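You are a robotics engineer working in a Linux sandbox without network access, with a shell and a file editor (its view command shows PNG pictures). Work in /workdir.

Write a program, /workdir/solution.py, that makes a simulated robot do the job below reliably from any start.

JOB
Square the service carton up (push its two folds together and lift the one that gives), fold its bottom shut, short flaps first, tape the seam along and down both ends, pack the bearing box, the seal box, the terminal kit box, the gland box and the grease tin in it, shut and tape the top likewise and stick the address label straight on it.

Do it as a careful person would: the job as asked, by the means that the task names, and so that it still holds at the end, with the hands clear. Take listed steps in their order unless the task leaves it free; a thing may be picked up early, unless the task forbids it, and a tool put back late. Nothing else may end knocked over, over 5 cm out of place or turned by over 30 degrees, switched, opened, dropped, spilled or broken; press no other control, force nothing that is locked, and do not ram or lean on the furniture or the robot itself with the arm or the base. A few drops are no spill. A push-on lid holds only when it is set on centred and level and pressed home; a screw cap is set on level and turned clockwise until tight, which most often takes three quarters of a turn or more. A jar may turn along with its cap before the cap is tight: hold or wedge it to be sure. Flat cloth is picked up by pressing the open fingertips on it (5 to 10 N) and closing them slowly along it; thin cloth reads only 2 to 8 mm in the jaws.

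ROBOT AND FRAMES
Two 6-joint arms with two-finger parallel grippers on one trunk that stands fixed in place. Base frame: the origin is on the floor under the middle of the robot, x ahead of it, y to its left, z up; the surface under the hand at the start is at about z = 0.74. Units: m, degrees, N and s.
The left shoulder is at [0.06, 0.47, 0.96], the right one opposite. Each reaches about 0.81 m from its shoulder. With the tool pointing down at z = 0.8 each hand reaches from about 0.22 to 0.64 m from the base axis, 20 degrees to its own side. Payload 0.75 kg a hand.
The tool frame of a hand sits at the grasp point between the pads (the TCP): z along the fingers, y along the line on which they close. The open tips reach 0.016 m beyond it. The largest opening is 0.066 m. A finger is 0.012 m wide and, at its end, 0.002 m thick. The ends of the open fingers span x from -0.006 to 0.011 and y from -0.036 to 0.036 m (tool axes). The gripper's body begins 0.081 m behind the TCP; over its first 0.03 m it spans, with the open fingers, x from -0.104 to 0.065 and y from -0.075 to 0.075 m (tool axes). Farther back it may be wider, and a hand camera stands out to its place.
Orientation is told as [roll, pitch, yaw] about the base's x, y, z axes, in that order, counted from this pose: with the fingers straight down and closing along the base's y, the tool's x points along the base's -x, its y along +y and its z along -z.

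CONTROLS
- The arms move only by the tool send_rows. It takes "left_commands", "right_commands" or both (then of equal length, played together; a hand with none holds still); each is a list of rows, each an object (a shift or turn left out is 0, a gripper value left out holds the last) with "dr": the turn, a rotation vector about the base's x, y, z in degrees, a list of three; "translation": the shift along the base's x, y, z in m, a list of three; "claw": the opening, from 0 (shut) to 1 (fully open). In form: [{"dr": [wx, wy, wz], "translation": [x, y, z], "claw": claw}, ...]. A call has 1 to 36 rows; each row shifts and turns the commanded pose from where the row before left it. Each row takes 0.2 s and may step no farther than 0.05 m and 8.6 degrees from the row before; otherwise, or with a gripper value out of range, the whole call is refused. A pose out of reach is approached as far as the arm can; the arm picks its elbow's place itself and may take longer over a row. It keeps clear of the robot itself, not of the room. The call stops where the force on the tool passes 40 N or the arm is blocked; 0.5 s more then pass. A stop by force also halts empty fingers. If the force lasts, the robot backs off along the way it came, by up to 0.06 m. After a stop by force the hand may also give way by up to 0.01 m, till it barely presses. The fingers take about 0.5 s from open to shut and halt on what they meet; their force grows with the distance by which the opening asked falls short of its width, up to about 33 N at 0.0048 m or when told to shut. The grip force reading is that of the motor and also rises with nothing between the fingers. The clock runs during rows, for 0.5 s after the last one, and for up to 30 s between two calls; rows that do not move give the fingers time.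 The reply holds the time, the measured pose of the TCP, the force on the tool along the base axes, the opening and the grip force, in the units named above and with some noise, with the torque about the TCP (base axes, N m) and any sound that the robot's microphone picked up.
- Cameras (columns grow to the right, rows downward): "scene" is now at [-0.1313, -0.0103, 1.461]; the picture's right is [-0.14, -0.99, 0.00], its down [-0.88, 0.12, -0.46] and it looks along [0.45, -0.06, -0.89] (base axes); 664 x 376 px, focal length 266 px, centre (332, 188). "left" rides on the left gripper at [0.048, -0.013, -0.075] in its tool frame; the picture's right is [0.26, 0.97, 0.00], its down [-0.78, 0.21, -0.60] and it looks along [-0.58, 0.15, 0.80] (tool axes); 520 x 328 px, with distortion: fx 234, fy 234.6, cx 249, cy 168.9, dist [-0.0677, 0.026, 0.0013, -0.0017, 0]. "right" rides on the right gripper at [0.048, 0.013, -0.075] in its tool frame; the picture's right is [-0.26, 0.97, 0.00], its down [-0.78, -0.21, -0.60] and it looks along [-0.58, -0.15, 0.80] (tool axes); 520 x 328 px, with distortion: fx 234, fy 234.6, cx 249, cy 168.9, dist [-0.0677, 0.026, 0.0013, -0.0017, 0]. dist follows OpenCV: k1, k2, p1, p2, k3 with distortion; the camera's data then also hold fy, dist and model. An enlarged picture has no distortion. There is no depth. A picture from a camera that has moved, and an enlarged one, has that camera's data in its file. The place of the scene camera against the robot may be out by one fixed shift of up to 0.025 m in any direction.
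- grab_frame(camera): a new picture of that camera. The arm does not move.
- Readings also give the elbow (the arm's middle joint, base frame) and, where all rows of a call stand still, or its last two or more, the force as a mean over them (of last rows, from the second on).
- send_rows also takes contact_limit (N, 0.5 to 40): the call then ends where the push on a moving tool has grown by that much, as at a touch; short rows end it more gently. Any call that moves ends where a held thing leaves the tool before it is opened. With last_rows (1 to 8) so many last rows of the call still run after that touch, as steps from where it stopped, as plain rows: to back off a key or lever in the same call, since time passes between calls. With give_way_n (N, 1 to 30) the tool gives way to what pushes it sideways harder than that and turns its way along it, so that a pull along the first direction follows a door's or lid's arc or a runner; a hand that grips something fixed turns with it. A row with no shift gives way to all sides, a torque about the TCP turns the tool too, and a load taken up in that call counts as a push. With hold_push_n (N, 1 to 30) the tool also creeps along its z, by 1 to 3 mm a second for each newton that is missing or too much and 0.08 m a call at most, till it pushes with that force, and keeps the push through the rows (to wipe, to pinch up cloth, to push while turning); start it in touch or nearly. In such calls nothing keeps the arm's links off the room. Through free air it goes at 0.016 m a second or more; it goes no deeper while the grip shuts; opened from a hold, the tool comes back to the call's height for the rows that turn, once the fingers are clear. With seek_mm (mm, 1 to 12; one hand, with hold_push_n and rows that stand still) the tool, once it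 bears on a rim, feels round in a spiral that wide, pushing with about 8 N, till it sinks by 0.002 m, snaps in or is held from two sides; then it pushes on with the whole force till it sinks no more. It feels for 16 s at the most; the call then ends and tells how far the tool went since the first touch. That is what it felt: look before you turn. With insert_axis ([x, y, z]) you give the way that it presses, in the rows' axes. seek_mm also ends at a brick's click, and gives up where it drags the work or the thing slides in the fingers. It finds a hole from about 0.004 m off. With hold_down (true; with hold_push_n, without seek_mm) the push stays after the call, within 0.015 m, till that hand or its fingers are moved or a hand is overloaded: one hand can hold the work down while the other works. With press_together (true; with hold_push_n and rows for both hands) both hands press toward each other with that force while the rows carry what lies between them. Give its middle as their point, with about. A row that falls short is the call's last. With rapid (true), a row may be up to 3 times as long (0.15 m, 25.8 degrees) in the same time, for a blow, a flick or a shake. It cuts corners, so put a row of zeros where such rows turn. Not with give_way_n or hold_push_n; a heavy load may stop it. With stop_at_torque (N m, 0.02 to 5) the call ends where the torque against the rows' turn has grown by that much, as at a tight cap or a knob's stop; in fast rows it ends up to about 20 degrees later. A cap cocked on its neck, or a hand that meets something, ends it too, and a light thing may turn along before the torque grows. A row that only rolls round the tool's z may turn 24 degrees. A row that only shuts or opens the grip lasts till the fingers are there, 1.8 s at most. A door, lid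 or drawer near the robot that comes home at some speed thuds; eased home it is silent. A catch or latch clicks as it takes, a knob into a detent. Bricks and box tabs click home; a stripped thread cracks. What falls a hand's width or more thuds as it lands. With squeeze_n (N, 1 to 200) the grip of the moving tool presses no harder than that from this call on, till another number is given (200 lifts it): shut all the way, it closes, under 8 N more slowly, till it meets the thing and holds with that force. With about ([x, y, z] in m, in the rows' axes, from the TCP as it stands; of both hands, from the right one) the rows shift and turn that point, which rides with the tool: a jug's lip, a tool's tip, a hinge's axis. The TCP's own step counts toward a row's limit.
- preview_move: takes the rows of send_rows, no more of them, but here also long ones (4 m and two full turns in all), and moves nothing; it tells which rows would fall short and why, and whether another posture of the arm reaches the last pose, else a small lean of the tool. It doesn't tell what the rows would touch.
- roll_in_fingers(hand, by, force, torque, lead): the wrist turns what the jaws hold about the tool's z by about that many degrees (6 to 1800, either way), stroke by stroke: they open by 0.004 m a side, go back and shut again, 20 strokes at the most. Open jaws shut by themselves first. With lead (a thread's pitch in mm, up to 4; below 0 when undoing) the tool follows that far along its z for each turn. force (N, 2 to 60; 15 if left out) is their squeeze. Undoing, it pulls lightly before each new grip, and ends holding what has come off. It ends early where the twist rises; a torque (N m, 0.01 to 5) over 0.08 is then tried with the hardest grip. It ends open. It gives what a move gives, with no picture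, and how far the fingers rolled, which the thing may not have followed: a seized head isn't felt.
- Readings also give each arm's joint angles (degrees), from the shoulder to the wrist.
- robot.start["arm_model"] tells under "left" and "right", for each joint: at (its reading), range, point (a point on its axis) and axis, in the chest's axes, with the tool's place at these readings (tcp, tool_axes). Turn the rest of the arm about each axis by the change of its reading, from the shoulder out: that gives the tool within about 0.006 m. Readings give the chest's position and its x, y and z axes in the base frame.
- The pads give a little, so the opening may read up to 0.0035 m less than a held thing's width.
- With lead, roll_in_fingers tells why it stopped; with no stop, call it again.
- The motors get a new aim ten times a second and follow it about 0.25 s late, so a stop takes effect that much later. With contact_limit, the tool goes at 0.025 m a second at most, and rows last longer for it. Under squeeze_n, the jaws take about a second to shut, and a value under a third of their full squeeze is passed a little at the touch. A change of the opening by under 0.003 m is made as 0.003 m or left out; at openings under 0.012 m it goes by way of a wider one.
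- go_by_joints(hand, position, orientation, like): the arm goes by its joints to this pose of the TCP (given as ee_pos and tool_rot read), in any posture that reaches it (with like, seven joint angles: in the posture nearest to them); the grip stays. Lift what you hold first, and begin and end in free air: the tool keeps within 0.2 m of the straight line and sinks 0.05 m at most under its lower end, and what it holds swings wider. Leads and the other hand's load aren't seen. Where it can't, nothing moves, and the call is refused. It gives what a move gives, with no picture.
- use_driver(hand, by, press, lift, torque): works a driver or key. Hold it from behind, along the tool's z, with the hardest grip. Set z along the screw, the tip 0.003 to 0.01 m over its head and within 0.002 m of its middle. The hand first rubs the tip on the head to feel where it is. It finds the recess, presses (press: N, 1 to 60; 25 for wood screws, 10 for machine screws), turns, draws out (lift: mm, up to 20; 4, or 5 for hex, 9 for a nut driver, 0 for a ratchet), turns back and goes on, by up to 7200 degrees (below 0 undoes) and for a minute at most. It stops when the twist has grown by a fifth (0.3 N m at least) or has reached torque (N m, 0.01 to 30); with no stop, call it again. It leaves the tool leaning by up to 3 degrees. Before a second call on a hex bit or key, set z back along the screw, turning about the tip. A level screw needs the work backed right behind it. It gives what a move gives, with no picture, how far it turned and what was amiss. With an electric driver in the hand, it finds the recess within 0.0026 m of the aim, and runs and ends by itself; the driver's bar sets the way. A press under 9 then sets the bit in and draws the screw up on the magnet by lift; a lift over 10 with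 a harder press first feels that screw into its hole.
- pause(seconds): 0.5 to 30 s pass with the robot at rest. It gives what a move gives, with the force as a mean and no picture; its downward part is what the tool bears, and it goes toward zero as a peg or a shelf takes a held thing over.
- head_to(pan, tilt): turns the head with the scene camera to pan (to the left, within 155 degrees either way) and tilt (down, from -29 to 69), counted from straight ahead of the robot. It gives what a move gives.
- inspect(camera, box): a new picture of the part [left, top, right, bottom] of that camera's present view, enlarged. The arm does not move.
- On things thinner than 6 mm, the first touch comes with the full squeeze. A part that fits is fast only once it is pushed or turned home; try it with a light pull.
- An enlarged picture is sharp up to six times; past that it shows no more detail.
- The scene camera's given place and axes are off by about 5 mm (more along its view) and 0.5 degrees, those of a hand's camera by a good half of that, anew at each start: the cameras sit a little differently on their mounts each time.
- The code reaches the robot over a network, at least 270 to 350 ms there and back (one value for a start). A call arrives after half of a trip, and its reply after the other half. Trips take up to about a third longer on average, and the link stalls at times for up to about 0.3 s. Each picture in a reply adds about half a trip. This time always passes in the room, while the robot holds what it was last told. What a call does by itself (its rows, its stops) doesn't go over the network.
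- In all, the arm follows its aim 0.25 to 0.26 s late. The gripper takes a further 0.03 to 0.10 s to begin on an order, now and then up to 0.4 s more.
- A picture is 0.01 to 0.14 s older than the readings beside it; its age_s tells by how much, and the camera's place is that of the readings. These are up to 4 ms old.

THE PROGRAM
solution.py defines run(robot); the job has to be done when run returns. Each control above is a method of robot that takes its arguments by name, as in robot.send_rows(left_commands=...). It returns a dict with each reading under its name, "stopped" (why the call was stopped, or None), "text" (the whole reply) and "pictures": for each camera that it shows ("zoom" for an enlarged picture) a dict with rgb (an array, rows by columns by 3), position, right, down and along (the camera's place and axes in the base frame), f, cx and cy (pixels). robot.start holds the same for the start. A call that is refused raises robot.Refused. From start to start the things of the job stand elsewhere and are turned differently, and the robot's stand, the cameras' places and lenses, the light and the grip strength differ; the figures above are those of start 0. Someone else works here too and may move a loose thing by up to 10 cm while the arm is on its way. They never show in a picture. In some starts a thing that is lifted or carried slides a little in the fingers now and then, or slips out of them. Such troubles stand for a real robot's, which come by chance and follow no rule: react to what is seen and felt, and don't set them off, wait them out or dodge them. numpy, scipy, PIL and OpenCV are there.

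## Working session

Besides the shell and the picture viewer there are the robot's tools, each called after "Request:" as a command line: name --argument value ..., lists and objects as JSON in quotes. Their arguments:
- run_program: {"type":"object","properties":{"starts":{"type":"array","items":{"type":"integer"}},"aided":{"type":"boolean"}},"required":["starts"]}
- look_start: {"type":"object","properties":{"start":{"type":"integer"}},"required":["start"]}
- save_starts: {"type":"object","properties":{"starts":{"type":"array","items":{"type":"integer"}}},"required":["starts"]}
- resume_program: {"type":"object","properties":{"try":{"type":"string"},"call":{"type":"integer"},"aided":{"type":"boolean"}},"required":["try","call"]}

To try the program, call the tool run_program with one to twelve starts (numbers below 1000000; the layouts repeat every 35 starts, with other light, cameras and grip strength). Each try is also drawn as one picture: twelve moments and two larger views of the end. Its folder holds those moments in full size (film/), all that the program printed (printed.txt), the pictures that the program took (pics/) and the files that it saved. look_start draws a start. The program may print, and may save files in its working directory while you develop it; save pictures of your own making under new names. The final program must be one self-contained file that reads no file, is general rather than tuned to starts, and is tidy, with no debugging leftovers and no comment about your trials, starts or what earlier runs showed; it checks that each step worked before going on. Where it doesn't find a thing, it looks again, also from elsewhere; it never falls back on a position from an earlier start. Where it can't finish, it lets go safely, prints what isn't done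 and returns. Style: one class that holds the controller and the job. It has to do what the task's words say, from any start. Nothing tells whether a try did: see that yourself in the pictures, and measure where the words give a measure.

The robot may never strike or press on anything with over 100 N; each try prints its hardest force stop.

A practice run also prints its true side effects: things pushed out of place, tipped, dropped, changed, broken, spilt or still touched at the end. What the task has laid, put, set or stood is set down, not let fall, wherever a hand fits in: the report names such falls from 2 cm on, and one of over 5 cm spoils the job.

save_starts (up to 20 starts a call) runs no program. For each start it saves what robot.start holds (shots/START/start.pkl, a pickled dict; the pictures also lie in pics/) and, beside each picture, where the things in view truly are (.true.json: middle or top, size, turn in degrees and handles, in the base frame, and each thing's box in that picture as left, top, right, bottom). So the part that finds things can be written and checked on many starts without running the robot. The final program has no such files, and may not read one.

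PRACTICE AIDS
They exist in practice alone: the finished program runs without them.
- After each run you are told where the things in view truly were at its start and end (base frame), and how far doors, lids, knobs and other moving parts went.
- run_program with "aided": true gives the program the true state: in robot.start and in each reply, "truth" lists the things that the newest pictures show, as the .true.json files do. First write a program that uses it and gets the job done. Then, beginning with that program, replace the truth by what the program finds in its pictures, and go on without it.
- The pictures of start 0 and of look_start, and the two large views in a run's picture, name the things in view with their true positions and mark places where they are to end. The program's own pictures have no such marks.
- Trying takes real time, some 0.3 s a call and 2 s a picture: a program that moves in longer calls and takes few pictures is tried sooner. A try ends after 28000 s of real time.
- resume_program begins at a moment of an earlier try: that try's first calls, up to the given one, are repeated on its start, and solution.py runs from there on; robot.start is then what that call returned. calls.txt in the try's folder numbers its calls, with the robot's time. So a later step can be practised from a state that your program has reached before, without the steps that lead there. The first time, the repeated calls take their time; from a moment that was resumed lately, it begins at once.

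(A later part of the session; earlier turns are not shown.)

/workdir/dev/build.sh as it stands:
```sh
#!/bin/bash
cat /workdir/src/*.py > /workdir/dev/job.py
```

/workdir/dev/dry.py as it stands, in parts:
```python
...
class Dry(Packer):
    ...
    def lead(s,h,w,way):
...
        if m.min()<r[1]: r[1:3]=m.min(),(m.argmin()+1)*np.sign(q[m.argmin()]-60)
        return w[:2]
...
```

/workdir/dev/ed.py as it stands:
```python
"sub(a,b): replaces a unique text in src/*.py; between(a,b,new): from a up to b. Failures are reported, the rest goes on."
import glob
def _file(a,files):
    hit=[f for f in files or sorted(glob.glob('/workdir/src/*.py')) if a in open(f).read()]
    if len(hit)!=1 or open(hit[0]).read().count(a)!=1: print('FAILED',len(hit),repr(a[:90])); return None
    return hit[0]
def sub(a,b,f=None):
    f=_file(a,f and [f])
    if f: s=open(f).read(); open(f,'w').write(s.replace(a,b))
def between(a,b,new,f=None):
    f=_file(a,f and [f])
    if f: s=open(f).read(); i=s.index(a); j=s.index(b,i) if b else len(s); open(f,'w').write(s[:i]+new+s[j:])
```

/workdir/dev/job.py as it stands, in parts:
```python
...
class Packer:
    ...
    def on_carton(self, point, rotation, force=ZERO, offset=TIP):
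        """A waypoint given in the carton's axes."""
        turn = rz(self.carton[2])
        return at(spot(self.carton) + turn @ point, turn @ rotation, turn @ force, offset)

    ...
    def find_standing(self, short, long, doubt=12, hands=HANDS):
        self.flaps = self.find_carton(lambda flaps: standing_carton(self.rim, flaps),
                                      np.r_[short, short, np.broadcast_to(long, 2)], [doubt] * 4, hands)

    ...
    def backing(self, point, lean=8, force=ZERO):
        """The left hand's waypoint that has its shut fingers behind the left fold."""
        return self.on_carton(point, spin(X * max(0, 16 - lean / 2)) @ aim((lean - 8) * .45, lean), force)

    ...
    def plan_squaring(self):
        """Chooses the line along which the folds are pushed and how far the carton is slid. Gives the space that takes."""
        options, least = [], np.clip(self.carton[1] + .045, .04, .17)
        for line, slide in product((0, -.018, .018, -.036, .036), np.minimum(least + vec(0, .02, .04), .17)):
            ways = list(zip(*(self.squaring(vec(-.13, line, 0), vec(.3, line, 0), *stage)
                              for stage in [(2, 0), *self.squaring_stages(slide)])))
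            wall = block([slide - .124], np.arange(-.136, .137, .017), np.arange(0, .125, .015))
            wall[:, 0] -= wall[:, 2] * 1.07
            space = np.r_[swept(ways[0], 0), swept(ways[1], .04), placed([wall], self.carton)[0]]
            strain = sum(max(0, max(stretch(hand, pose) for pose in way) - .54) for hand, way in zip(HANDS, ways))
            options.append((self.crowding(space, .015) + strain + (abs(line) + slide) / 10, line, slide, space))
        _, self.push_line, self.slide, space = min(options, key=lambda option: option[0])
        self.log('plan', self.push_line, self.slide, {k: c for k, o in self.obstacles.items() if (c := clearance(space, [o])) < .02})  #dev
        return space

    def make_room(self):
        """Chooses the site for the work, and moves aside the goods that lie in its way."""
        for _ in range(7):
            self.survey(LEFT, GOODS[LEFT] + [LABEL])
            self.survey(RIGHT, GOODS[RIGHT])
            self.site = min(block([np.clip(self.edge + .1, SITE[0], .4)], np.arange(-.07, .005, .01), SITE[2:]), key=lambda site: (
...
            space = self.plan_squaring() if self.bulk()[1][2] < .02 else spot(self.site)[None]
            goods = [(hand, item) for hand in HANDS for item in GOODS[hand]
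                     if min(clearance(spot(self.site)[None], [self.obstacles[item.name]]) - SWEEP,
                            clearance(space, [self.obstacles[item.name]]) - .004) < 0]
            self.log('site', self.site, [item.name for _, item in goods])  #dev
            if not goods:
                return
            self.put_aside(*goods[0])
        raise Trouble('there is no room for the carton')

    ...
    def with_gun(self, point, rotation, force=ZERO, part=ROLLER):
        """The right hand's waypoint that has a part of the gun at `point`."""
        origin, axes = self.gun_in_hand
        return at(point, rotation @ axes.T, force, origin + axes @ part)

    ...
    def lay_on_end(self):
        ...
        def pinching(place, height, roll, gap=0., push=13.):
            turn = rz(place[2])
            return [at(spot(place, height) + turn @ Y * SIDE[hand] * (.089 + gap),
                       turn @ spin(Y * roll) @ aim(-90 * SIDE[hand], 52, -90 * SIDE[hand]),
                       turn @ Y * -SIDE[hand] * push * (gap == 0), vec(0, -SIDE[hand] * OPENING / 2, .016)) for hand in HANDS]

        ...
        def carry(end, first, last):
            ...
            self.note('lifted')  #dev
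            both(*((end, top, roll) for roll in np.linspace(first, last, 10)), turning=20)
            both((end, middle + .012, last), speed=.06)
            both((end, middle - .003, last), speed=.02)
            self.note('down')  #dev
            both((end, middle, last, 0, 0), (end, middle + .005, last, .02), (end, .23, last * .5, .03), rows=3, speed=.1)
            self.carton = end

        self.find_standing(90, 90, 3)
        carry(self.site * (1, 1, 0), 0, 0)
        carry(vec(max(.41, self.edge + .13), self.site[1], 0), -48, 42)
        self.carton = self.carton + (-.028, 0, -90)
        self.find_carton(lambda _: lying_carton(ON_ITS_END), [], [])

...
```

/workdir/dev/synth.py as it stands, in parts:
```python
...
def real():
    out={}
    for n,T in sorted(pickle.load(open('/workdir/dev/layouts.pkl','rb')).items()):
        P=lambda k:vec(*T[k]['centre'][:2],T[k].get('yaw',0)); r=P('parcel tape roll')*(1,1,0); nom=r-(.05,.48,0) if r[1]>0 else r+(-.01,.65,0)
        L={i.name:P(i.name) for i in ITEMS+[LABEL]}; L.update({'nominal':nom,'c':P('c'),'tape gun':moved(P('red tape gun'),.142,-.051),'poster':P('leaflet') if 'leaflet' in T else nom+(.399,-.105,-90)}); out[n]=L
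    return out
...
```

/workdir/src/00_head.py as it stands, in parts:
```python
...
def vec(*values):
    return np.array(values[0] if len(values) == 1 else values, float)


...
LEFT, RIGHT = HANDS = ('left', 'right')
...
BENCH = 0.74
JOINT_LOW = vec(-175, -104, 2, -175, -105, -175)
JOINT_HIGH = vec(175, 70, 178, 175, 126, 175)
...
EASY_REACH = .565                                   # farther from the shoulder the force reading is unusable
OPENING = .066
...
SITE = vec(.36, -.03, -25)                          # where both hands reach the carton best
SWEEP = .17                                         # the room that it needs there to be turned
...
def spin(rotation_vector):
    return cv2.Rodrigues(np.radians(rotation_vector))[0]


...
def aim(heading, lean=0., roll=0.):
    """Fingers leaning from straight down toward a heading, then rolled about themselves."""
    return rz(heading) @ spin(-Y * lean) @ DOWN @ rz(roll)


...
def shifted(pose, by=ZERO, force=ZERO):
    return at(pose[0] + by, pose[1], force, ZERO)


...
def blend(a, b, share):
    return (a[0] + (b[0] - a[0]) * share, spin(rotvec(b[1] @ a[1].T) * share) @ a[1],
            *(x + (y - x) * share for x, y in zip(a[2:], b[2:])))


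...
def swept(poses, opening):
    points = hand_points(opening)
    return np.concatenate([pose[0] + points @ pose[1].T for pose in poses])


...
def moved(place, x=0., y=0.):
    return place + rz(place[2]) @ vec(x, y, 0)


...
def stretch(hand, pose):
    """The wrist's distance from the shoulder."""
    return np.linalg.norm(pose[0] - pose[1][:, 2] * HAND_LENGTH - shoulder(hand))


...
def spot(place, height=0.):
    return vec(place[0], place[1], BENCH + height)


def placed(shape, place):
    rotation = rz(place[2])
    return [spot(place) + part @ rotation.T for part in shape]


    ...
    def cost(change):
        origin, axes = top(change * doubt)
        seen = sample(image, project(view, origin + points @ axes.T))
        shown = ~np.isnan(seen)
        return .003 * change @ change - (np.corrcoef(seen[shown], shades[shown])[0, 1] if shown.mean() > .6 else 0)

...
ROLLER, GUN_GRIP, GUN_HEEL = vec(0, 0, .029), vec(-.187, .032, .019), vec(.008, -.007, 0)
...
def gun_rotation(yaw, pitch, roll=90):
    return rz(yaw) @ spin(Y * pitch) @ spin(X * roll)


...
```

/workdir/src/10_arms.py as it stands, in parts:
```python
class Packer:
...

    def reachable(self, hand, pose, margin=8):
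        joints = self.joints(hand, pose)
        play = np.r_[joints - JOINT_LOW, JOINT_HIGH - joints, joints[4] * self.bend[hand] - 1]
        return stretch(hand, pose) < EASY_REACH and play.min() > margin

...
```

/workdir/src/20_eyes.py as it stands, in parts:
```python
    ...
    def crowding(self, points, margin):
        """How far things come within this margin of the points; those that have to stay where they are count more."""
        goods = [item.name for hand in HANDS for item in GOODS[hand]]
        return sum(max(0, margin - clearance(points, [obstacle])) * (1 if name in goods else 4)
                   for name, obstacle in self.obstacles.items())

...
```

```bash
            reserved.append((moved(self.carton, .085, self.push_line), vec(.52, .02, .1)))
        if GUN.name in self.obstacles:
            reserved.append((moved(self.obstacles[GUN.name][0], -.045, -.09), vec(.2, .2, .1)))
        wanted = vec(.42, .28, 0) if hand == LEFT else vec(self.edge + .07, -.33, 0)
        for place in self.free_places(wanted, drum(0, 0, np.hypot(*item.size[:2]) / 2, [0]), .04, self.in_the_way(item) + reserved,
                                      np.arange(self.edge + .055, .53, .02), np.arange(.12, .6, .02) * SIDE[hand])[:30]:
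            place[2] = bearing(spot(place) - shoulder(hand)) - 90
            room, release = self.best_grasp(hand, item, place, [grasp.lean])
            if room > .006:
                break
        else:
            raise Trouble(f'there is no place for the {item.name}')
        self.log('aside', item.name, self.places[item.name], place, grasp, release)  #dev
        self.pick_up(hand, item, grasp)
        rotation = self.grasp_pose(item, place, release._replace(roll=grasp.roll / 2))[1]
        over = at(spot(place, item.size[2] + .025), rotation, offset=self.in_hand[0])
        self.travel(**{hand: self.above(hand, over)})
        self.set_down(hand, item, [over])
        self.move(**{hand: [shifted(self.goal[hand], Z * .04), self.above(hand, over)]})

    def fetch(self, hand, item, lean):
        """Picks an item up with the fingers leaning as they have to in the carton."""
        for _ in range(6):
            self.survey(hand, [item])
            room, grasp = self.best_grasp(hand, item, self.places[item.name], lean + vec(0, -5, 5, -10, 10))
            self.log('room', room, grasp)  #dev
            try:
                if room < .003:
                    self.put_aside(hand, item)
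                    continue
                self.find_standing(0, (AJAR, 0), 8, [LEFT] if hand == LEFT else HANDS)
                return self.pick_up(hand, item, grasp)
            except Trouble as trouble:
                self.log('TROUBLE in fetch', trouble)  #dev
                self.withdraw(hand)
        raise Trouble(f'the {item.name} cannot be picked up')

    def pack(self, hand, item, u, w, heading, lean):
        """Puts an item on the carton's floor, with the fingers set so that the hand fits in, and gives the way out."""
        def over(height, more_lean=0.):
            return self.on_carton(vec(u, w, FLOOR + item.size[2] + height), aim(heading, lean + more_lean), offset=self.in_hand[0])

        self.fetch(hand, item, lean)
        top = self.above(hand, over(.1, 8))
        self.travel(**{hand: top}, rest=3)
        self.measure_held(hand, item)
        self.set_down(hand, item, [over(.15, 5), over(.1), over(.022)])
        self.packed.append(item.name)
        del self.obstacles[item.name]
        return [over(.1), over(.15, 5), top]

''')
sub('''        """Gives the height at which the hand has lifted the item."""
''','')
sub("""        self.take_long_flaps(self.find_open()[2])
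        self.bend_front_flap((-30, -15, 0), 1)
        self.slide_to(self.site + TOP_SITE)
""","""        self.find_standing(0, (AJAR, 0), 8)
        self.take_long_flaps()
        self.slide_to(vec(max(.355, self.edge + .065), self.site[1] + .01, -60))
""")
sub("""        self.take_long_flaps(0)
        self.slide_to(self.site)""","""        self.take_long_flaps()
        self.slide_to(self.site)""")
sub("""            if all(self.reachable(LEFT, pose) for pose in way):
                cloud = np.concatenate([pose[0] + points @ pose[1].T for pose in way[:2]])
                room = min(clearance(cloud, obstacles + [(self.carton, vec(.248, .178, self.rim))]), cloud""","""            if all(self.reachable(LEFT, pose) for pose in way):
                cloud = swept(way[:2], .035)
                room = min(clearance(cloud, self.in_the_way(LABEL)), cloud""")
sub("""        obstacles = [obstacle for name, obstacle in self.obstacles.items() if name != LABEL.name]
        options, points = [(-1, None)], hand_points(.035)
""","""        options = [(-1, None)]
""")
EOF
PYTHONPATH=dev python3 /tmp/e1.py
cat > src/90_run.py <<'EOF'

    # ---- The job ----

    def withdraw(self, hand):
        """Opens a hand, after putting back the gun if it has it, and brings it up to its lookout."""
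        self.trim[hand], self.working_point[hand] = np.zeros(6), ZERO
        if self.load[hand][0] > 3 and self.opening(hand) > .01:
            self.move(right=self.above(hand, self.goal[hand]))
            self.put_gun_back()
        self.load[hand] = 0, ZERO
        self.goal[hand] = shifted(self.pose(hand))
        self.grip(min(1, self.opening(hand) / OPENING + .2), hand)
        self.shift(**{hand: -self.goal[hand][1] @ Z * .03}, speed=.06)
        if lowest(self.goal[hand]) < .97:
            self.move(**{hand: self.above(hand, self.goal[hand])}, speed=.1)
        if self.bend[hand] < 0:
            self.flip_wrist(hand)
        self.park(hand)

    def recover(self):
        for hand in HANDS:
            self.withdraw(hand)
        if self.carton is not None:
            self.find_again()

    def steps(self):
        """What is to be done, and the actions for it, which are begun anew if one of them does not work."""
        taping = self.hold_flaps, self.take_gun, self.tape_seam, self.put_gun_back
        return [('find the carton', self.calibrate),
                ('square the carton up', self.make_room, self.square_up),
                ('stand it bottom up', self.make_room, self.stand_up),
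                ('fold the short bottom flaps', self.fold_short_bottom_flaps),
                ('turn it lengthwise', self.turn_lengthwise),
                ('fold the long bottom flaps', self.fold_long_flaps),
                ('tape the bottom', *taping),
                ('lay the carton on its end', self.lay_on_end),
                ('stand it on its bottom', self.stand_on_bottom),
                ('open it', self.open_front_flap),
                ('pack the bearing box', self.pack_bearings),
                ('pack the seal box', self.pack_seals),
                ('pack the terminal kit box', self.pack_terminals),
                ('pack the gland box', self.pack_glands),
                ('pack the grease tin', self.pack_tin),
                ('bend the front flap up again', self.close_front_flap),
                ('fold the short top flaps', self.fold_short_top_flaps),
                ('turn the carton back', self.turn_back),
                ('fold the long top flaps', self.fold_long_flaps),
                ('tape the top', *taping),
                ('stick the label on', self.take_label, self.stick_label)]
EOF
python3 - <<'EOF'
import sys; sys.path.insert(0,'/workdir/dev')
from ed import *
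f='/workdir/dev/wrap.py'
between("    drive.R=R; drive.s=s;","def rollernote(",'''    drive.R=R; drive.s=s; acts=[(g,a) for g,(name,*actions) in enumerate(s.steps()) for a in actions]+[(99,None)]
    s.bend={h:int(s.bend[h]) for h in HANDS}; i=first; tries={}
    while True:
        g,act=acts[i]
        if i not in ck or i==first: ck[i]=pickle.dumps((R.n,{k:v for k,v in s.__dict__.items() if k!='robot'},Dev.truth))
        if robot: pickle.dump(ck,open('check.pkl','wb'))
        if i>last or not act: break
        s.log('STEP',i,act.__name__,'t',s.reading['t'])
        try:
            if tries.get(g) and acts[i-1][0]!=g: s.recover()
            act(); i+=1
        except Trouble as e:
            s.log('TROUBLE',e,[f.lineno for f in traceback.extract_tb(e.__traceback__)][1:5]); print('TROUBLE',i,act.__name__,e)
            if robot: s.snap('scene')
            tries[g]=tries.get(g,0)+1; i=[a[0] for a in acts].index(g)
            if tries[g]>=Dev.tries: return
    s.log('END t',s.reading['t']); print('END',i)
''',f=f)
sub("out=None; truth={};","out=None; tries=2; truth={};",f=f)
sub("    def thing(s,name):","""    def seen(s,name,match,place):
        t=s.thing(name)
        if match and (match<.83 or t is None or np.linalg.norm(place[:2]-t[:2])>.008): s.log('  seen',name,match,place,t)
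    def thing(s,name):""",f=f)
EOF
cat > dev/dry.py <<'EOF'
"""dry.py [-s n_synthetic] [-c] [starts]: kinematic dry run of all steps; reach, joint margins and (with -c) clearances."""
import sys,glob,json,subprocess,pickle,traceback; sys.path.insert(0,'/workdir/dev'); subprocess.run('/workdir/dev/build.sh')
from job import *
import job,synth
np.set_printoptions(precision=3,suppress=True,linewidth=250)
job.fit_print=lambda *a:(np.zeros(6),1)
GUNPTS=np.concatenate(GUN.outline+[drum(0,0,.012,(.003,.055))]); HP={k:hand_points(k*.066/5) for k in range(6)}
def poster(pts,place):
    l=(pts-spot(place))@rz(place[2]); b=np.abs(l[:,:2])-(.21,.0965); return np.maximum(np.linalg.norm(np.maximum(b,0),axis=1)+np.minimum(b.max(1),0),(l[:,2]-.135-1.43*l[:,1])/1.745).min()
class Dry(Packer):
    def __init__(s,L,n=0):
        class R: start={h+k:v for h in HANDS for k,v in(('_ee_pos',[.3,.3*SIDE[h],1.05]),('_tool_rot',[0,0,0]))}
        Packer.__init__(s,R); s.L=dict(L); s.n=n; s.stat={}; s.near={}; s.step=''; s.jaws=dict.fromkeys(HANDS,1); s.said=[]; s.item=None; s.check=True
    def log(s,*a,**k):
        if a[0]=='aside': s.said.append(f'{s.step}: aside {a[1]} {a[2][:2]}->{a[3][:2]}')
        if a[0]=='plan': s.plan='line %.3f slide %.2f '%a[1:3]+' '.join(f'{k[:7]}:{v*1e3:.0f}' for k,v in a[3].items())
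        if a[0]=='label grasp' and a[1]<.003 or a[0].startswith('TROUBLE'): s.said.append(str(a))
    def note(s,*a,**k): pass
    drawn=roller=seen=measure_gun=measure_held=settle=thing=look=snap=zoom_box=note
    def roller_push(s,w): return 2
    def find(s,thing): return s.L[thing.name]
    def reach_over(s,hand,thing,wp): p=s.L[thing.name]; s.travel(**{hand:wp(p)}); return p
    def call(s,*a,**k): return {}
    def pose(s,h): return s.goal[h][:2]
    def opening(s,h): return s.item.size[0] if s.item else .004
    def lead(s,h,w,way):
        q=s.joints(h,w); m=np.minimum(q-JOINT_LOW,JOINT_HIGH-q); m[4]=min(m[4],abs(q[4])); r=s.stat.setdefault((s.step,h),[0,999,0]); r[0]=max(r[0],stretch(h,w))
        if np.isnan(q).any() or m.min()<0: raise Trouble(f'{h} out of reach {w[0]} {stretch(h,w):.3f} {q.round()}')
        if m.min()<r[1]: r[1:3]=m.min(),(m.argmin()+1)*np.sign(q[m.argmin()]-60)
        return w[:2]
    def side_views(s,hand): s.park(hand); yield None
    def search_print(s,v,item,*a): return s.L[item.name],1
    def search(s,*a): return s.L['nominal']+(.05,.48,0),1
    def locate(s,shape,guess,*a,**k): return guess,1
    def locate_print(s,v,it,p): s.item=it; return p,1
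    def feel(s,*hands,**k):
        if s.step=='square_up': s.shift(-Z*.01,-Z*.01)
    def set_down(s,hand,item,route):
        Packer.set_down(s,hand,item,route); p,R=s.goal[hand][:2]; o,A=s.in_hand; s.L[item.name]=vec(*(p+R@o)[:2],bearing((R@A)[:,0]))
    def send(s,ticks,claws,options):
        for h in ticks[-1]:
            if claws.get(h) is not None: s.jaws[h]=claws[h]
            if s.check:
                ws=[t[h][0] for t in ticks[::2]+ticks[-1:]]; P=HP[round(s.jaws[h]*5)]; gun=h==RIGHT and s.load[h][0]>3
                if gun: P=np.r_[P,s.gun_in_hand[0]+GUNPTS@s.gun_in_hand[1].T]
                pts=np.concatenate([w[0]+P@w[1].T for w in ws]); pts=pts[pts[:,2]<1.02]
                if len(pts):
                    c={k:clearance(pts,[o]) for k,o in synth.obstacles(s.L).items() if k not in s.packed+['poster'] and not(s.item and k==s.item.name and ('pack' in s.step or 'room' in s.step)) and not(k[:3]=='gun' and ('gun' in s.step or s.step[:4]=='tape')) and not(k=='feeder' and 'take_label' in s.step)}
                    c['poster']=poster(pts,s.L['poster'])
                    for k,v in c.items(): s.near[s.step,h,k]=min(s.near.get((s.step,h,k),9),v)
            s.goal[h],s.last_way[h],s.command[h]=ticks[-1][h]
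    def find_carton(s,shape,guess,doubt,hands=HANDS): s.park(*hands); s.shape=shape(vec(guess)); return vec(guess)
    def calibrate(s):
        s.carton,s.edge=s.L['c'],max(.222,s.L['nominal'][0]-.195)
        for h in HANDS: s.goal[h]=s.lookout(h)
    def lag(s,h): return rz(s.carton[2])@X*-.007 if s.step.startswith('square') else ZERO
def one(a):
    n,L,check,first=a; s=Dry(L,n); s.check=check; s.plan=''
    for i,act in enumerate(x for _,*acts in s.steps() for x in acts):
        s.step=act.__name__+'T'*(i>20 and act.__name__ in('fold_long_flaps','hold_flaps','take_gun','tape_seam','put_gun_back'))
        if first and i>first: break
        try: act()
        except Trouble as e: s.said.append(f'FAIL {s.step} {e} {[f.lineno for f in traceback.extract_tb(e.__traceback__)][1:3]}'); break
    return n,s.stat,s.near,s.said,f'site {s.site[:2]} '+s.plan
if __name__=='__main__':
    from multiprocessing import Pool
    a=sys.argv[1:]; opt=lambda k,d:(a.pop(a.index(k)+1),a.remove(k))[0] if k in a else d
    ns=int(opt('-s',0)); last=int(opt('-l',0)); check='-c' in a; quiet='-q' in a; only=[int(x) for x in a if x.isdigit()]
    Ls={100+i:synth.synthetic(i) for i in range(ns)} if ns else synth.real(); worst={}; near={}
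    for n,stat,nr,said,plan in Pool(4).map(one,[(n,L,check,last) for n,L in Ls.items() if not only or n in only]):
        if not quiet or any('FAIL' in x or 'TROUBLE' in x for x in said): print(n,'' if quiet else plan,'|',' ; '.join(said)[:330])
        for k,r in stat.items(): w=worst.setdefault(k,[(0,),(999,)]); w[0]=max(w[0],(round(r[0],3),n)); w[1]=min(w[1],(round(r[1]),int(r[2]),n))
        for k,v in nr.items():
            if v<.003: near.setdefault(k,[]).append((round(v*1e3),n))
    for k,w in worst.items():
        if w[0][0]>.555 or w[1][0]<7 or k[0][:4]=='tape': print(f'{k[0]:24}{k[1]:6}','stretch %.3f (%d)'%w[0],'margin %d q%d (%d)'%w[1])
    for k,v in near.items(): print('NEAR',*k,len(v),sorted(v)[:5])
EOF
sed -i 's/^ITEMS=BOXES+\[TIN\]/ITEMS=GOODS[LEFT]+[TIN]/; s/o\[.poster.\]=(L\[.poster.\],vec(.42,.193,.135),0,1.43)/o["poster"]=(L["poster"],vec(.42,.193,.135))/; s/^        if not all(ok(k,names+/        if L["c"][0]>.505 or not all(ok(k,names+/' dev/synth.py
nproc; time OMP_NUM_THREADS=1 python3 dev/dry.py -c
```

```text
2
0 site [ 0.36 -0.03] line 0.000 slide 0.06 bearing:4 | make_room: aside grease tin [ 0.404 -0.306]->[ 0.3  -0.34]
1 site [ 0.36 -0.03] line -0.036 slide 0.08 address:15 roll on:7 | 
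2 site [0.36 0.  ] line 0.036 slide 0.14 grease :15 tape gu:17 | 
3 site [ 0.36 -0.05] line -0.036 slide 0.04 roll on:11 tape gu:2 | FAIL square_up left out of reach [ 0.336 -0.014  0.76 ] 0.416 [  60.   41.  105.  179.   13. -179.] [1000, 494]
4 site [ 0.36 -0.03] line -0.018 slide 0.10 termina:17 address:15 grease :11 | make_room: aside bearing box [0.237 0.078]->[0.497 0.3  ]
5 site [ 0.395 -0.07 ] line -0.036 slide 0.04 bearing:9 grease :15 | pack_bearings: aside bearing box [0.411 0.154]->[0.37 0.2 ]
7 site [ 0.36 -0.03] line -0.036 slide 0.04 roll on:3 tape gu:9 | make_room: aside gland box [0.33  0.166]->[0.42 0.2 ] ; FAIL square_up left out of reach [0.335 0.01  0.76 ] 0.395 [  59.   39.  110.  179.   16. -179.] [1000, 494]
10 site [ 0.36 -0.05] line -0.036 slide 0.04 address:15 grease :5 | pack_bearings: aside bearing box [0.328 0.156]->[0.44 0.3 ] ; pack_glands: aside gland box [0.634 0.267]->[0.42 0.28]
12 site [ 0.36 -0.03] line -0.036 slide 0.08 termina:15 | 
14 site [ 0.395 -0.05 ] line -0.036 slide 0.04 bearing:20 address:15 | pack_bearings: aside bearing box [0.413 0.163]->[0.35 0.2 ] ; pack_glands: aside gland box [0.605 0.297]->[0.41 0.28]
16 site [ 0.395 -0.04 ] line -0.036 slide 0.04 address:15 | make_room: aside bearing box [0.336 0.121]->[0.49 0.28] ; pack_terminals: aside terminal kit box [0.491 0.163]->[0.49 0.24]
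21 site [ 0.36 -0.03] line -0.036 slide 0.08  | make_room: aside bearing box [0.418 0.226]->[0.38 0.28] ; make_room: aside gland box [0.322 0.205]->[0.48 0.24]
22 site [ 0.36 -0.02] line 0.018 slide 0.17  | 
23 site [ 0.36 -0.03] line -0.036 slide 0.08  | make_room: aside terminal kit box [0.358 0.211]->[0.417 0.28 ]
square_up               left   stretch 0.545 (10) margin 0 q-6 (7)
square_up               right  stretch 0.578 (22) margin 19 q-2 (22)
stand_up                left   stretch 0.563 (5) margin 22 q5 (14)
turn_lengthwise         right  stretch 0.558 (2) margin 20 q6 (2)
fold_long_flaps         left   stretch 0.567 (5) margin 23 q-2 (5)
take_gun                right  stretch 0.520 (22) margin 5 q-4 (5)
tape_seam               right  stretch 0.524 (16) margin 23 q-5 (5)
tape_seam               left   stretch 0.575 (5) margin 26 q-5 (2)
put_gun_back            right  stretch 0.521 (22) margin 5 q-4 (1)
open_front_flap         right  stretch 0.557 (16) margin 19 q-2 (5)
pack_bearings           left   stretch 0.569 (5) margin 12 q-5 (2)
pack_seals              left   stretch 0.561 (5) margin 14 q-2 (5)
pack_terminals          left   stretch 0.565 (10) margin 12 q-5 (2)
pack_glands             left   stretch 0.567 (5) margin 9 q-5 (1)
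close_front_flap        left   stretch 0.561 (5) margin 33 q-2 (5)
close_front_flap        right  stretch 0.578 (2) margin 21 q5 (2)
turn_back               left   stretch 0.561 (5) margin 33 q-2 (5)
take_gunT               right  stretch 0.520 (22) margin 5 q-4 (5)
tape_seamT              right  stretch 0.520 (16) margin 20 q-2 (14)
tape_seamT              left   stretch 0.556 (5) margin 10 q-5 (2)
put_gun_backT           right  stretch 0.521 (22) margin 5 q-4 (1)
NEAR lay_on_end left feeder 1 [(-11, 1)]
NEAR square_up right gun 1 [(3, 3)]
NEAR take_gun right grease tin 1 [(2, 5)]
NEAR pack_glands left feeder 1 [(3, 10)]
real	0m31.941s
user	0m59.618s
sys	0m0.161s
```

```bash
cd /workdir; cat > /tmp/e2.py <<'EOF'
from ed import *
sub("""        return self.on_carton(point, spin(X * max(0, 16 - lean / 2)) @ aim((lean - 8) * .45, lean), force)""",
"""        skew = (-86 - self.carton[2]) * (lean - 8) / 44
        return self.on_carton(point, spin(X * max(0, 16 - lean / 2)) @ aim(skew, lean), force)""")
sub("""            strain = sum(max(0, max(stretch(hand, pose) for pose in way) - .54) for hand, way in zip(HANDS, ways))
            options.append((self.crowding(space, .015) + strain + (abs(line) + slide) / 10, line, slide, space))""",
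"""            strain = sum(max(self.strain(hand, pose) for pose in way) for hand, way in zip(HANDS, ways))
            options.append((self.crowding(space, .015) + strain + (abs(line) + slide) / 10, line, slide, space))""")
between("    def reachable(self","    def lead(",'''    def strain(self, hand, pose, margin=8):
        """By how much a pose is too far out, or too near the end of a joint."""
        joints = self.joints(hand, pose)
        play = np.r_[joints - JOINT_LOW, JOINT_HIGH - joints, joints[4] * self.bend[hand] - 1].min()
        return max(0, stretch(hand, pose) - EASY_REACH) + np.nan_to_num(np.maximum(0, margin - play) / 100, nan=1)

    def reachable(self, hand, pose, margin=8):
        return self.strain(hand, pose, margin) == 0

''')
sub("(1 if name in goods else 4)","(2 if name in goods else 6)")
sub("""np.arange(-.07, .005, .01), SITE[2:]), key=lambda site: (
                self.crowding(spot(site)[None], SWEEP + .01) + abs(site[1] - SITE[1]) / 5))""","""(-.05, -.04, -.03, -.02), SITE[2:]),
                            key=lambda site: self.crowding(spot(site)[None], SWEEP + .004) + abs(site[1] - SITE[1]))""")
sub("""        self.find_standing(90, 90, 3)
        carry(self.site * (1, 1, 0), 0, 0)
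        carry(vec(max(.41, self.edge + .13), self.site[1], 0), -48, 42)
""","""        def cost(y):
            poses = [pose for x, roll in zip(xs, (-48, 42)) for pose in pinching(vec(x, y, 0), .12, roll, .02)]
            return self.crowding(swept(poses, OPENING), .015) + abs(y - SITE[1]) / 5

        self.find_standing(90, 90, 3)
        xs = self.site[0], max(.41, self.edge + .13)
        y = min(np.arange(-.08, .011, .01), key=cost)
        carry(vec(xs[0], y, 0), 0, 0)
        carry(vec(xs[1], y, 0), -48, 42)
""")
EOF
PYTHONPATH=dev python3 /tmp/e2.py; time OMP_NUM_THREADS=1 python3 dev/dry.py -c | cut -c1-250;  OMP_NUM_THREADS=1 python3 dev/dry.py -c -q -s 40 | cut -c1-250
```

```text
0 site [ 0.36 -0.03] line 0.000 slide 0.06  | make_room: aside bearing box [0.347 0.21 ]->[0.42 0.22] ; make_room: aside grease tin [ 0.404 -0.306]->[ 0.3  -0.34]
1 site [ 0.36 -0.03] line -0.036 slide 0.08 address:15 roll on:7 | 
2 site [ 0.36 -0.03] line 0.000 slide 0.14  | make_room: aside grease tin [ 0.361 -0.211]->[ 0.3  -0.24]
3 site [ 0.36 -0.04] line -0.036 slide 0.04 roll on:11 tape gu:2 | pack_seals: aside seal box [0.471 0.362]->[0.437 0.28 ] ; ('label grasp', np.float64(0.0016027352657580762), (50, 45))
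4 site [ 0.36 -0.03] line -0.018 slide 0.10 termina:14 address:15 grease :11 | make_room: aside bearing box [0.237 0.078]->[0.497 0.3  ]
5 site [ 0.395 -0.03 ] line -0.036 slide 0.04 grease :15 | make_room: aside bearing box [0.411 0.154]->[0.37 0.2 ]
7 site [ 0.36 -0.03] line -0.036 slide 0.04 roll on:3 tape gu:9 | make_room: aside gland box [0.33  0.166]->[0.42 0.2 ] ; ('TROUBLE in fetch', Trouble('there is no place for the terminal kit box')) ; ('TROUBLE in fetch', Trouble('there is no place fo
10 site [ 0.36 -0.05] line 0.000 slide 0.04 address:15 grease :14 | pack_bearings: aside bearing box [0.328 0.156]->[0.44 0.3 ] ; pack_glands: aside gland box [0.634 0.267]->[0.42 0.28]
12 site [ 0.36 -0.03] line -0.036 slide 0.08 termina:16 | 
14 site [ 0.395 -0.04 ] line -0.036 slide 0.04 bearing:18 address:15 | pack_bearings: aside bearing box [0.413 0.163]->[0.35 0.2 ] ; pack_glands: aside gland box [0.605 0.297]->[0.41 0.28]
16 site [ 0.395 -0.03 ] line -0.036 slide 0.04 termina:18 address:15 | make_room: aside bearing box [0.336 0.121]->[0.49 0.28] ; pack_terminals: aside terminal kit box [0.491 0.163]->[0.49 0.24]
21 site [ 0.36 -0.03] line -0.036 slide 0.08 gland b:13 | make_room: aside bearing box [0.418 0.226]->[0.38 0.28]
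22 site [ 0.36 -0.02] line 0.018 slide 0.17  | 
23 site [ 0.36 -0.03] line -0.036 slide 0.08  | make_room: aside terminal kit box [0.358 0.211]->[0.417 0.28 ]
square_up               left   stretch 0.577 (10) margin 9 q2 (10)
square_up               right  stretch 0.578 (22) margin 19 q-2 (22)
stand_up                right  stretch 0.536 (16) margin 5 q6 (3)
turn_lengthwise         right  stretch 0.556 (16) margin 21 q6 (22)
take_gun                right  stretch 0.520 (22) margin 5 q-4 (5)
tape_seam               right  stretch 0.527 (16) margin 23 q-5 (3)
tape_seam               left   stretch 0.557 (14) margin 27 q-5 (0)
put_gun_back            right  stretch 0.521 (22) margin 5 q-4 (1)
open_front_flap         right  stretch 0.557 (16) margin 20 q-2 (5)
pack_bearings           left   stretch 0.571 (3) margin 11 q-2 (3)
pack_seals              left   stretch 0.563 (3) margin 13 q-2 (3)
pack_terminals          left   stretch 0.565 (10) margin 12 q-5 (2)
pack_glands             left   stretch 0.570 (3) margin 9 q-5 (1)
close_front_flap        right  stretch 0.562 (22) margin 25 q5 (22)
take_gunT               right  stretch 0.520 (22) margin 5 q-4 (5)
tape_seamT              right  stretch 0.522 (16) margin 19 q-2 (5)
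tape_seamT              left   stretch 0.538 (14) margin 11 q-5 (22)
put_gun_backT           right  stretch 0.521 (22) margin 5 q-4 (1)
NEAR square_up right gun 1 [(3, 3)]
NEAR take_gun right grease tin 1 [(2, 5)]
NEAR pack_glands left feeder 1 [(3, 10)]
125  | make_room: aside gland box [0.336 0.084]->[0.42 0.3 ] ; FAIL put_gun_back right out of reach [ 0.381 -0.47   0.909] 0.415 [ -27.   33.  105. -131. -105.  -21.] [1214, 498]
129  | make_room: aside terminal kit box [0.416 0.122]->[0.41 0.28] ; FAIL stand_up right out of reach [ 0.389 -0.299  0.876] 0.205 [  40.    7.  152. -145.   44.  176.] [1063, 1045]
132  | make_room: aside seal box [0.424 0.148]->[0.49 0.3 ] ; FAIL take_gun right out of reach [ 0.512 -0.5    0.831] 0.559 [ -16.   56.   57. -149. -106.  -32.] [1186, 498]
137  | ('TROUBLE in fetch', Trouble('there is no place for the terminal kit box')) ; ('TROUBLE in fetch', Trouble('there is no place for the terminal kit box')) ; ('TROUBLE in fetch', Trouble('there is no place for the terminal kit box')) ; ('TROUBLE
square_up               left   stretch 0.575 (129) margin 7 q2 (129)
square_up               right  stretch 0.602 (104) margin 8 q2 (104)
stand_up                left   stretch 0.589 (129) margin 9 q2 (129)
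stand_up                right  stretch 0.536 (139) margin 0 q6 (129)
turn_lengthwise         right  stretch 0.556 (139) margin 22 q6 (101)
take_gun                right  stretch 0.560 (132) margin 0 q-5 (125)
tape_seam               right  stretch 0.527 (139) margin 23 q-5 (136)
tape_seam               left   stretch 0.552 (139) margin 27 q-5 (101)
put_gun_back            right  stretch 0.521 (126) margin 0 q-5 (125)
open_front_flap         right  stretch 0.557 (139) margin 20 q-2 (100)
pack_bearings           left   stretch 0.571 (136) margin 9 q-5 (109)
pack_seals              left   stretch 0.563 (136) margin 10 q6 (116)
pack_terminals          left   stretch 0.562 (136) margin 10 q-5 (106)
pack_glands             left   stretch 0.569 (136) margin 9 q-5 (121)
close_front_flap        right  stretch 0.557 (139) margin 26 q5 (100)
take_gunT               right  stretch 0.520 (126) margin 4 q-4 (134)
tape_seamT              right  stretch 0.522 (139) margin 19 q-2 (100)
tape_seamT              left   stretch 0.532 (139) margin 12 q-5 (101)
put_gun_backT           right  stretch 0.521 (126) margin 4 q-4 (124)
NEAR pack_glands left feeder 1 [(1, 103)]
NEAR square_up right gun roll 5 [(-25, 134), (-19, 129), (-12, 113), (-5, 128), (2, 105)]
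NEAR square_up right gun 1 [(-4, 127)]
NEAR lay_on_end left feeder 1 [(2, 130)]
real	0m39.246s
user	1m15.781s
sys	0m0.215s
```

```bash
cd /workdir; cat > /tmp/t.py <<'EOF'
import sys; sys.path.insert(0,'/workdir/dev')
from dry import *
for n,L in synth.real().items(): g=L['tape gun']; print(n,(moved(g,-.142,.051)-L['nominal']).round(2),L['nominal'][:2].round(3),'c',(L['c']-L['nominal']).round(2),end=' | ')
print()
s=Dry(synth.real()[0]); s.bend[RIGHT]=-1; s.gun_in_hand=-aim(180)@GUN_GRIP,aim(180)
def path(g,tt,pp,r0,lift,up=(.43,-.38)):
    heel,yaw=placed([GUN_HEEL],g)[0],g[2]
    W=[s.with_gun(heel-X*pull*pp+Z*lift*roll/60,gun_rotation(yaw-turn*tt,pitch,max(roll,r0) if pitch else r0),part=GUN_HEEL) for pull,turn,pitch,roll in((0,0,0,10),(0,0,6,20),(.01,3,11,35),(.03,8,15,48),(.05,15,20,60))]+[s.with_gun(vec(*up,BENCH+.08),gun_rotation(-25,75))]
    W=[shifted(W[0],-W[0][1][:,2]*.07)]+W+[shifted(W[-1],Z*.1)]
    P=[blend(a,b,t) for a,b in zip(W,W[1:]) for t in np.linspace(0,1,5)]; Q=vec([s.joints(RIGHT,p) for p in P]); m=np.minimum(Q-JOINT_LOW,JOINT_HIGH-Q); m[:,4]=np.minimum(m[:,4],-Q[:,4]); m=np.nan_to_num(m,nan=-99)
    i,j=np.unravel_index(m.argmin(),m.shape); return m.min(),j+1,i//5,max(stretch(RIGHT,p) for p in P)
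for x in (.37,.47,.57):
  for y in (-.52,-.42,-.26):
    row=[]
    for yaw in (-15,10,35):
        g=moved(vec(x,y,yaw),.142,-.051); a=path(g,1,1,10,.012)
        b=max((path(g,tt,pp,r0,.012)+(tt,pp,r0) for tt in(-1,0,1,2) for pp in(0,1,2) for r0 in(0,10,20)),key=lambda r:min(r[0],9)-max(0,r[3]-.53)*200-abs(r[4]-1)*.1-abs(r[5]-1)*.1-abs(r[6]-10)*.02)
        row.append('%3.0f q%d@%d %.2f'%a+' -> %3.0f q%d@%d %.2f t%d p%d r%d'%b)
    print(x,y,' | '.join(row))
EOF
python3 /tmp/t.py
```

```text
0 [ 0.03 -0.44  5.  ] [0.44  0.035] c [ -0.06  -0.02 -87.  ] | 1 [ 0.08 -0.39 26.  ] [ 0.39  -0.015] c [  0.05  -0.   -88.  ] | 2 [ 0.04 -0.44 -3.  ] [0.44  0.135] c [   0.03   -0.04 -104.  ] | 3 [  0.09  -0.41 -15.  ] [ 0.39  -0.015] c [ -0.01  -0.03 -78.  ] | 4 [ 0.02 -0.39 24.  ] [ 0.39  -0.015] c [  0.01   0.03 -98.  ] | 5 [ 0.03 -0.44 23.  ] [ 0.49  -0.015] c [ -0.05  -0.04 -90.  ] | 7 [ 0.04 -0.38  3.  ] [ 0.44  -0.015] c [ -0.06  -0.   -77.  ] | 10 [ 0.05 -0.42 10.  ] [ 0.44  -0.065] c [   0.01   -0.03 -104.  ] | 12 [ 0.07 -0.42 28.  ] [0.39  0.035] c [   0.06   -0.   -102.  ] | 14 [ 0.02 -0.42 10.  ] [ 0.49  -0.065] c [ -0.   0. -90.] | 16 [ 0.02 -0.42 10.  ] [ 0.49  -0.065] c [ -0.   0. -90.] | 21 [ 0.02 -0.42 10.  ] [0.44  0.035] c [  0.  -0. -90.] | 22 [ 0.07 -0.42 34.  ] [0.44  0.135] c [   0.03    0.02 -101.  ] | 23 [ 0.02 -0.42 10.  ] [0.39  0.035] c [  0.  -0. -90.] | 
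0.37 -0.52   9 q4@0 0.32 ->   9 q4@0 0.32 t1 p1 r10 |   6 q4@0 0.37 ->  10 q5@5 0.37 t1 p1 r20 |   0 q5@5 0.42 ->   2 q4@1 0.40 t1 p2 r20
0.37 -0.42  10 q4@0 0.32 ->  10 q4@0 0.32 t1 p1 r10 |   9 q4@0 0.33 ->  15 q5@5 0.33 t1 p1 r20 |   5 q4@0 0.38 ->   8 q4@1 0.37 t2 p1 r20
0.37 -0.26   7 q4@0 0.32 ->  19 q5@0 0.32 t1 p1 r20 |   9 q4@0 0.33 ->   9 q4@0 0.33 t1 p1 r10 |   8 q4@0 0.39 ->  14 q5@5 0.39 t1 p1 r20
0.47 -0.52   8 q4@0 0.40 ->  19 q5@5 0.40 t1 p1 r20 |   5 q4@0 0.46 ->   9 q5@5 0.46 t1 p1 r20 |  -4 q5@5 0.51 ->   3 q4@1 0.50 t2 p1 r20
0.47 -0.42   9 q4@0 0.37 ->  21 q5@5 0.37 t1 p1 r20 |   7 q4@0 0.43 ->  15 q5@5 0.43 t1 p1 r20 |   3 q5@5 0.48 ->   7 q4@1 0.47 t2 p1 r20
0.47 -0.26   6 q4@0 0.39 ->  21 q5@5 0.39 t1 p1 r20 |   8 q4@0 0.42 ->  20 q5@5 0.42 t1 p1 r20 |   6 q4@0 0.48 ->  13 q5@5 0.48 t1 p1 r20
0.57 -0.52   7 q4@0 0.49 ->  17 q4@1 0.49 t1 p1 r20 |   5 q4@0 0.55 ->  11 q4@1 0.54 t2 p2 r20 | -23 q5@3 0.60 ->  -3 q5@2 0.58 t2 p2 r10
0.57 -0.42   7 q4@0 0.47 ->  19 q4@0 0.47 t1 p1 r20 |   6 q4@0 0.53 ->  14 q4@1 0.53 t1 p1 r20 |  -7 q5@4 0.58 ->   6 q5@2 0.56 t2 p2 r20
0.57 -0.26   5 q4@0 0.48 ->  18 q4@0 0.48 t1 p1 r20 |   6 q4@0 0.52 ->  17 q4@1 0.52 t1 p1 r20 |   3 q5@3 0.58 ->  11 q4@1 0.57 t2 p2 r20
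```

```bash
cd /workdir; cat > /tmp/t.py <<'EOF'
import sys; sys.path.insert(0,'/workdir/dev')
from dry import *
s=Dry(synth.real()[0]); s.bend[RIGHT]=-1; s.gun_in_hand=-aim(180)@GUN_GRIP,aim(180)
def path(g,k,x0,mid,lift=.012,r0=10,up=(.43,-.38)):
    heel,yaw=placed([GUN_HEEL],g)[0],g[2]; pull=max(.05,heel[0]-x0); turn=(yaw+25)*k
    W=[s.with_gun(heel-X*pull*sh+Z*lift*roll/60,gun_rotation(yaw-turn*sh,pitch,roll),part=GUN_HEEL) for sh,pitch,roll in((0,0,r0),(0,6,20),(.2,11,35),(.55,15,48),(1,20,60))]
    U=s.with_gun(vec(*up,BENCH+.08),gun_rotation(-25,75))
    if mid: W.append(s.with_gun((heel-X*pull+vec(*up,BENCH))/2+Z*.04,gun_rotation(-25,mid,70),part=GUN_HEEL))
    W=[shifted(W[0],-W[0][1][:,2]*.07)]+W+[U,shifted(U,Z*.1)]
    P=[blend(a,b,t) for a,b in zip(W,W[1:]) for t in np.linspace(0,1,5)]; Q=vec([s.joints(RIGHT,p) for p in P]); m=np.minimum(Q-JOINT_LOW,JOINT_HIGH-Q); m[:,4]=np.minimum(m[:,4],-Q[:,4]); m=np.nan_to_num(m,nan=-99); m[:9,3]=30
    i,j=np.unravel_index(m.argmin(),m.shape); return m.min(),j+1,i//5,max(stretch(RIGHT,p) for p in P)
for a in ((.45,.55,0),(.6,.55,0),(.45,.55,40),(.6,.55,40),(.6,.6,30)):
  print(a,' | '.join('%.0f q%d@%d %.2f'%path(moved(vec(x,y,yaw),.142,-.051),*a) for x,y,yaw in((.41,-.5,35),(.47,-.5,35),(.53,-.5,30),(.57,-.5,30),(.57,-.42,35),(.57,-.5,10),(.41,-.4,-15),(.55,-.27,-15),(.47,-.42,10))))
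EOF
python3 /tmp/t.py
```

```text
(0.45, 0.55, 0) 3 q4@1 0.44 | 4 q4@1 0.49 | 5 q4@1 0.53 | 5 q5@2 0.56 | 7 q4@1 0.55 | 11 q4@1 0.52 | 19 q5@5 0.32 | 21 q5@6 0.46 | 16 q4@1 0.42
(0.6, 0.55, 0) 3 q4@1 0.43 | 4 q4@1 0.48 | 5 q4@1 0.52 | 6 q4@1 0.55 | 7 q4@1 0.55 | 11 q4@1 0.52 | 19 q5@5 0.32 | 21 q5@5 0.46 | 16 q4@1 0.42
(0.45, 0.55, 40) 3 q4@1 0.44 | 4 q4@1 0.49 | 5 q4@1 0.53 | 5 q5@2 0.56 | 7 q4@1 0.55 | 11 q4@1 0.52 | 19 q5@6 0.32 | 21 q5@7 0.46 | 16 q4@1 0.42
(0.6, 0.55, 40) 3 q4@1 0.43 | 4 q4@1 0.48 | 5 q4@1 0.52 | 6 q4@1 0.55 | 7 q4@1 0.55 | 11 q4@1 0.52 | 19 q5@6 0.32 | 21 q5@7 0.46 | 16 q4@1 0.42
(0.6, 0.6, 30) 3 q4@1 0.43 | 4 q4@1 0.49 | 5 q4@1 0.53 | 5 q5@2 0.56 | 7 q4@1 0.55 | 11 q4@1 0.53 | 20 q5@6 0.32 | 21 q5@7 0.46 | 16 q4@1 0.43
```

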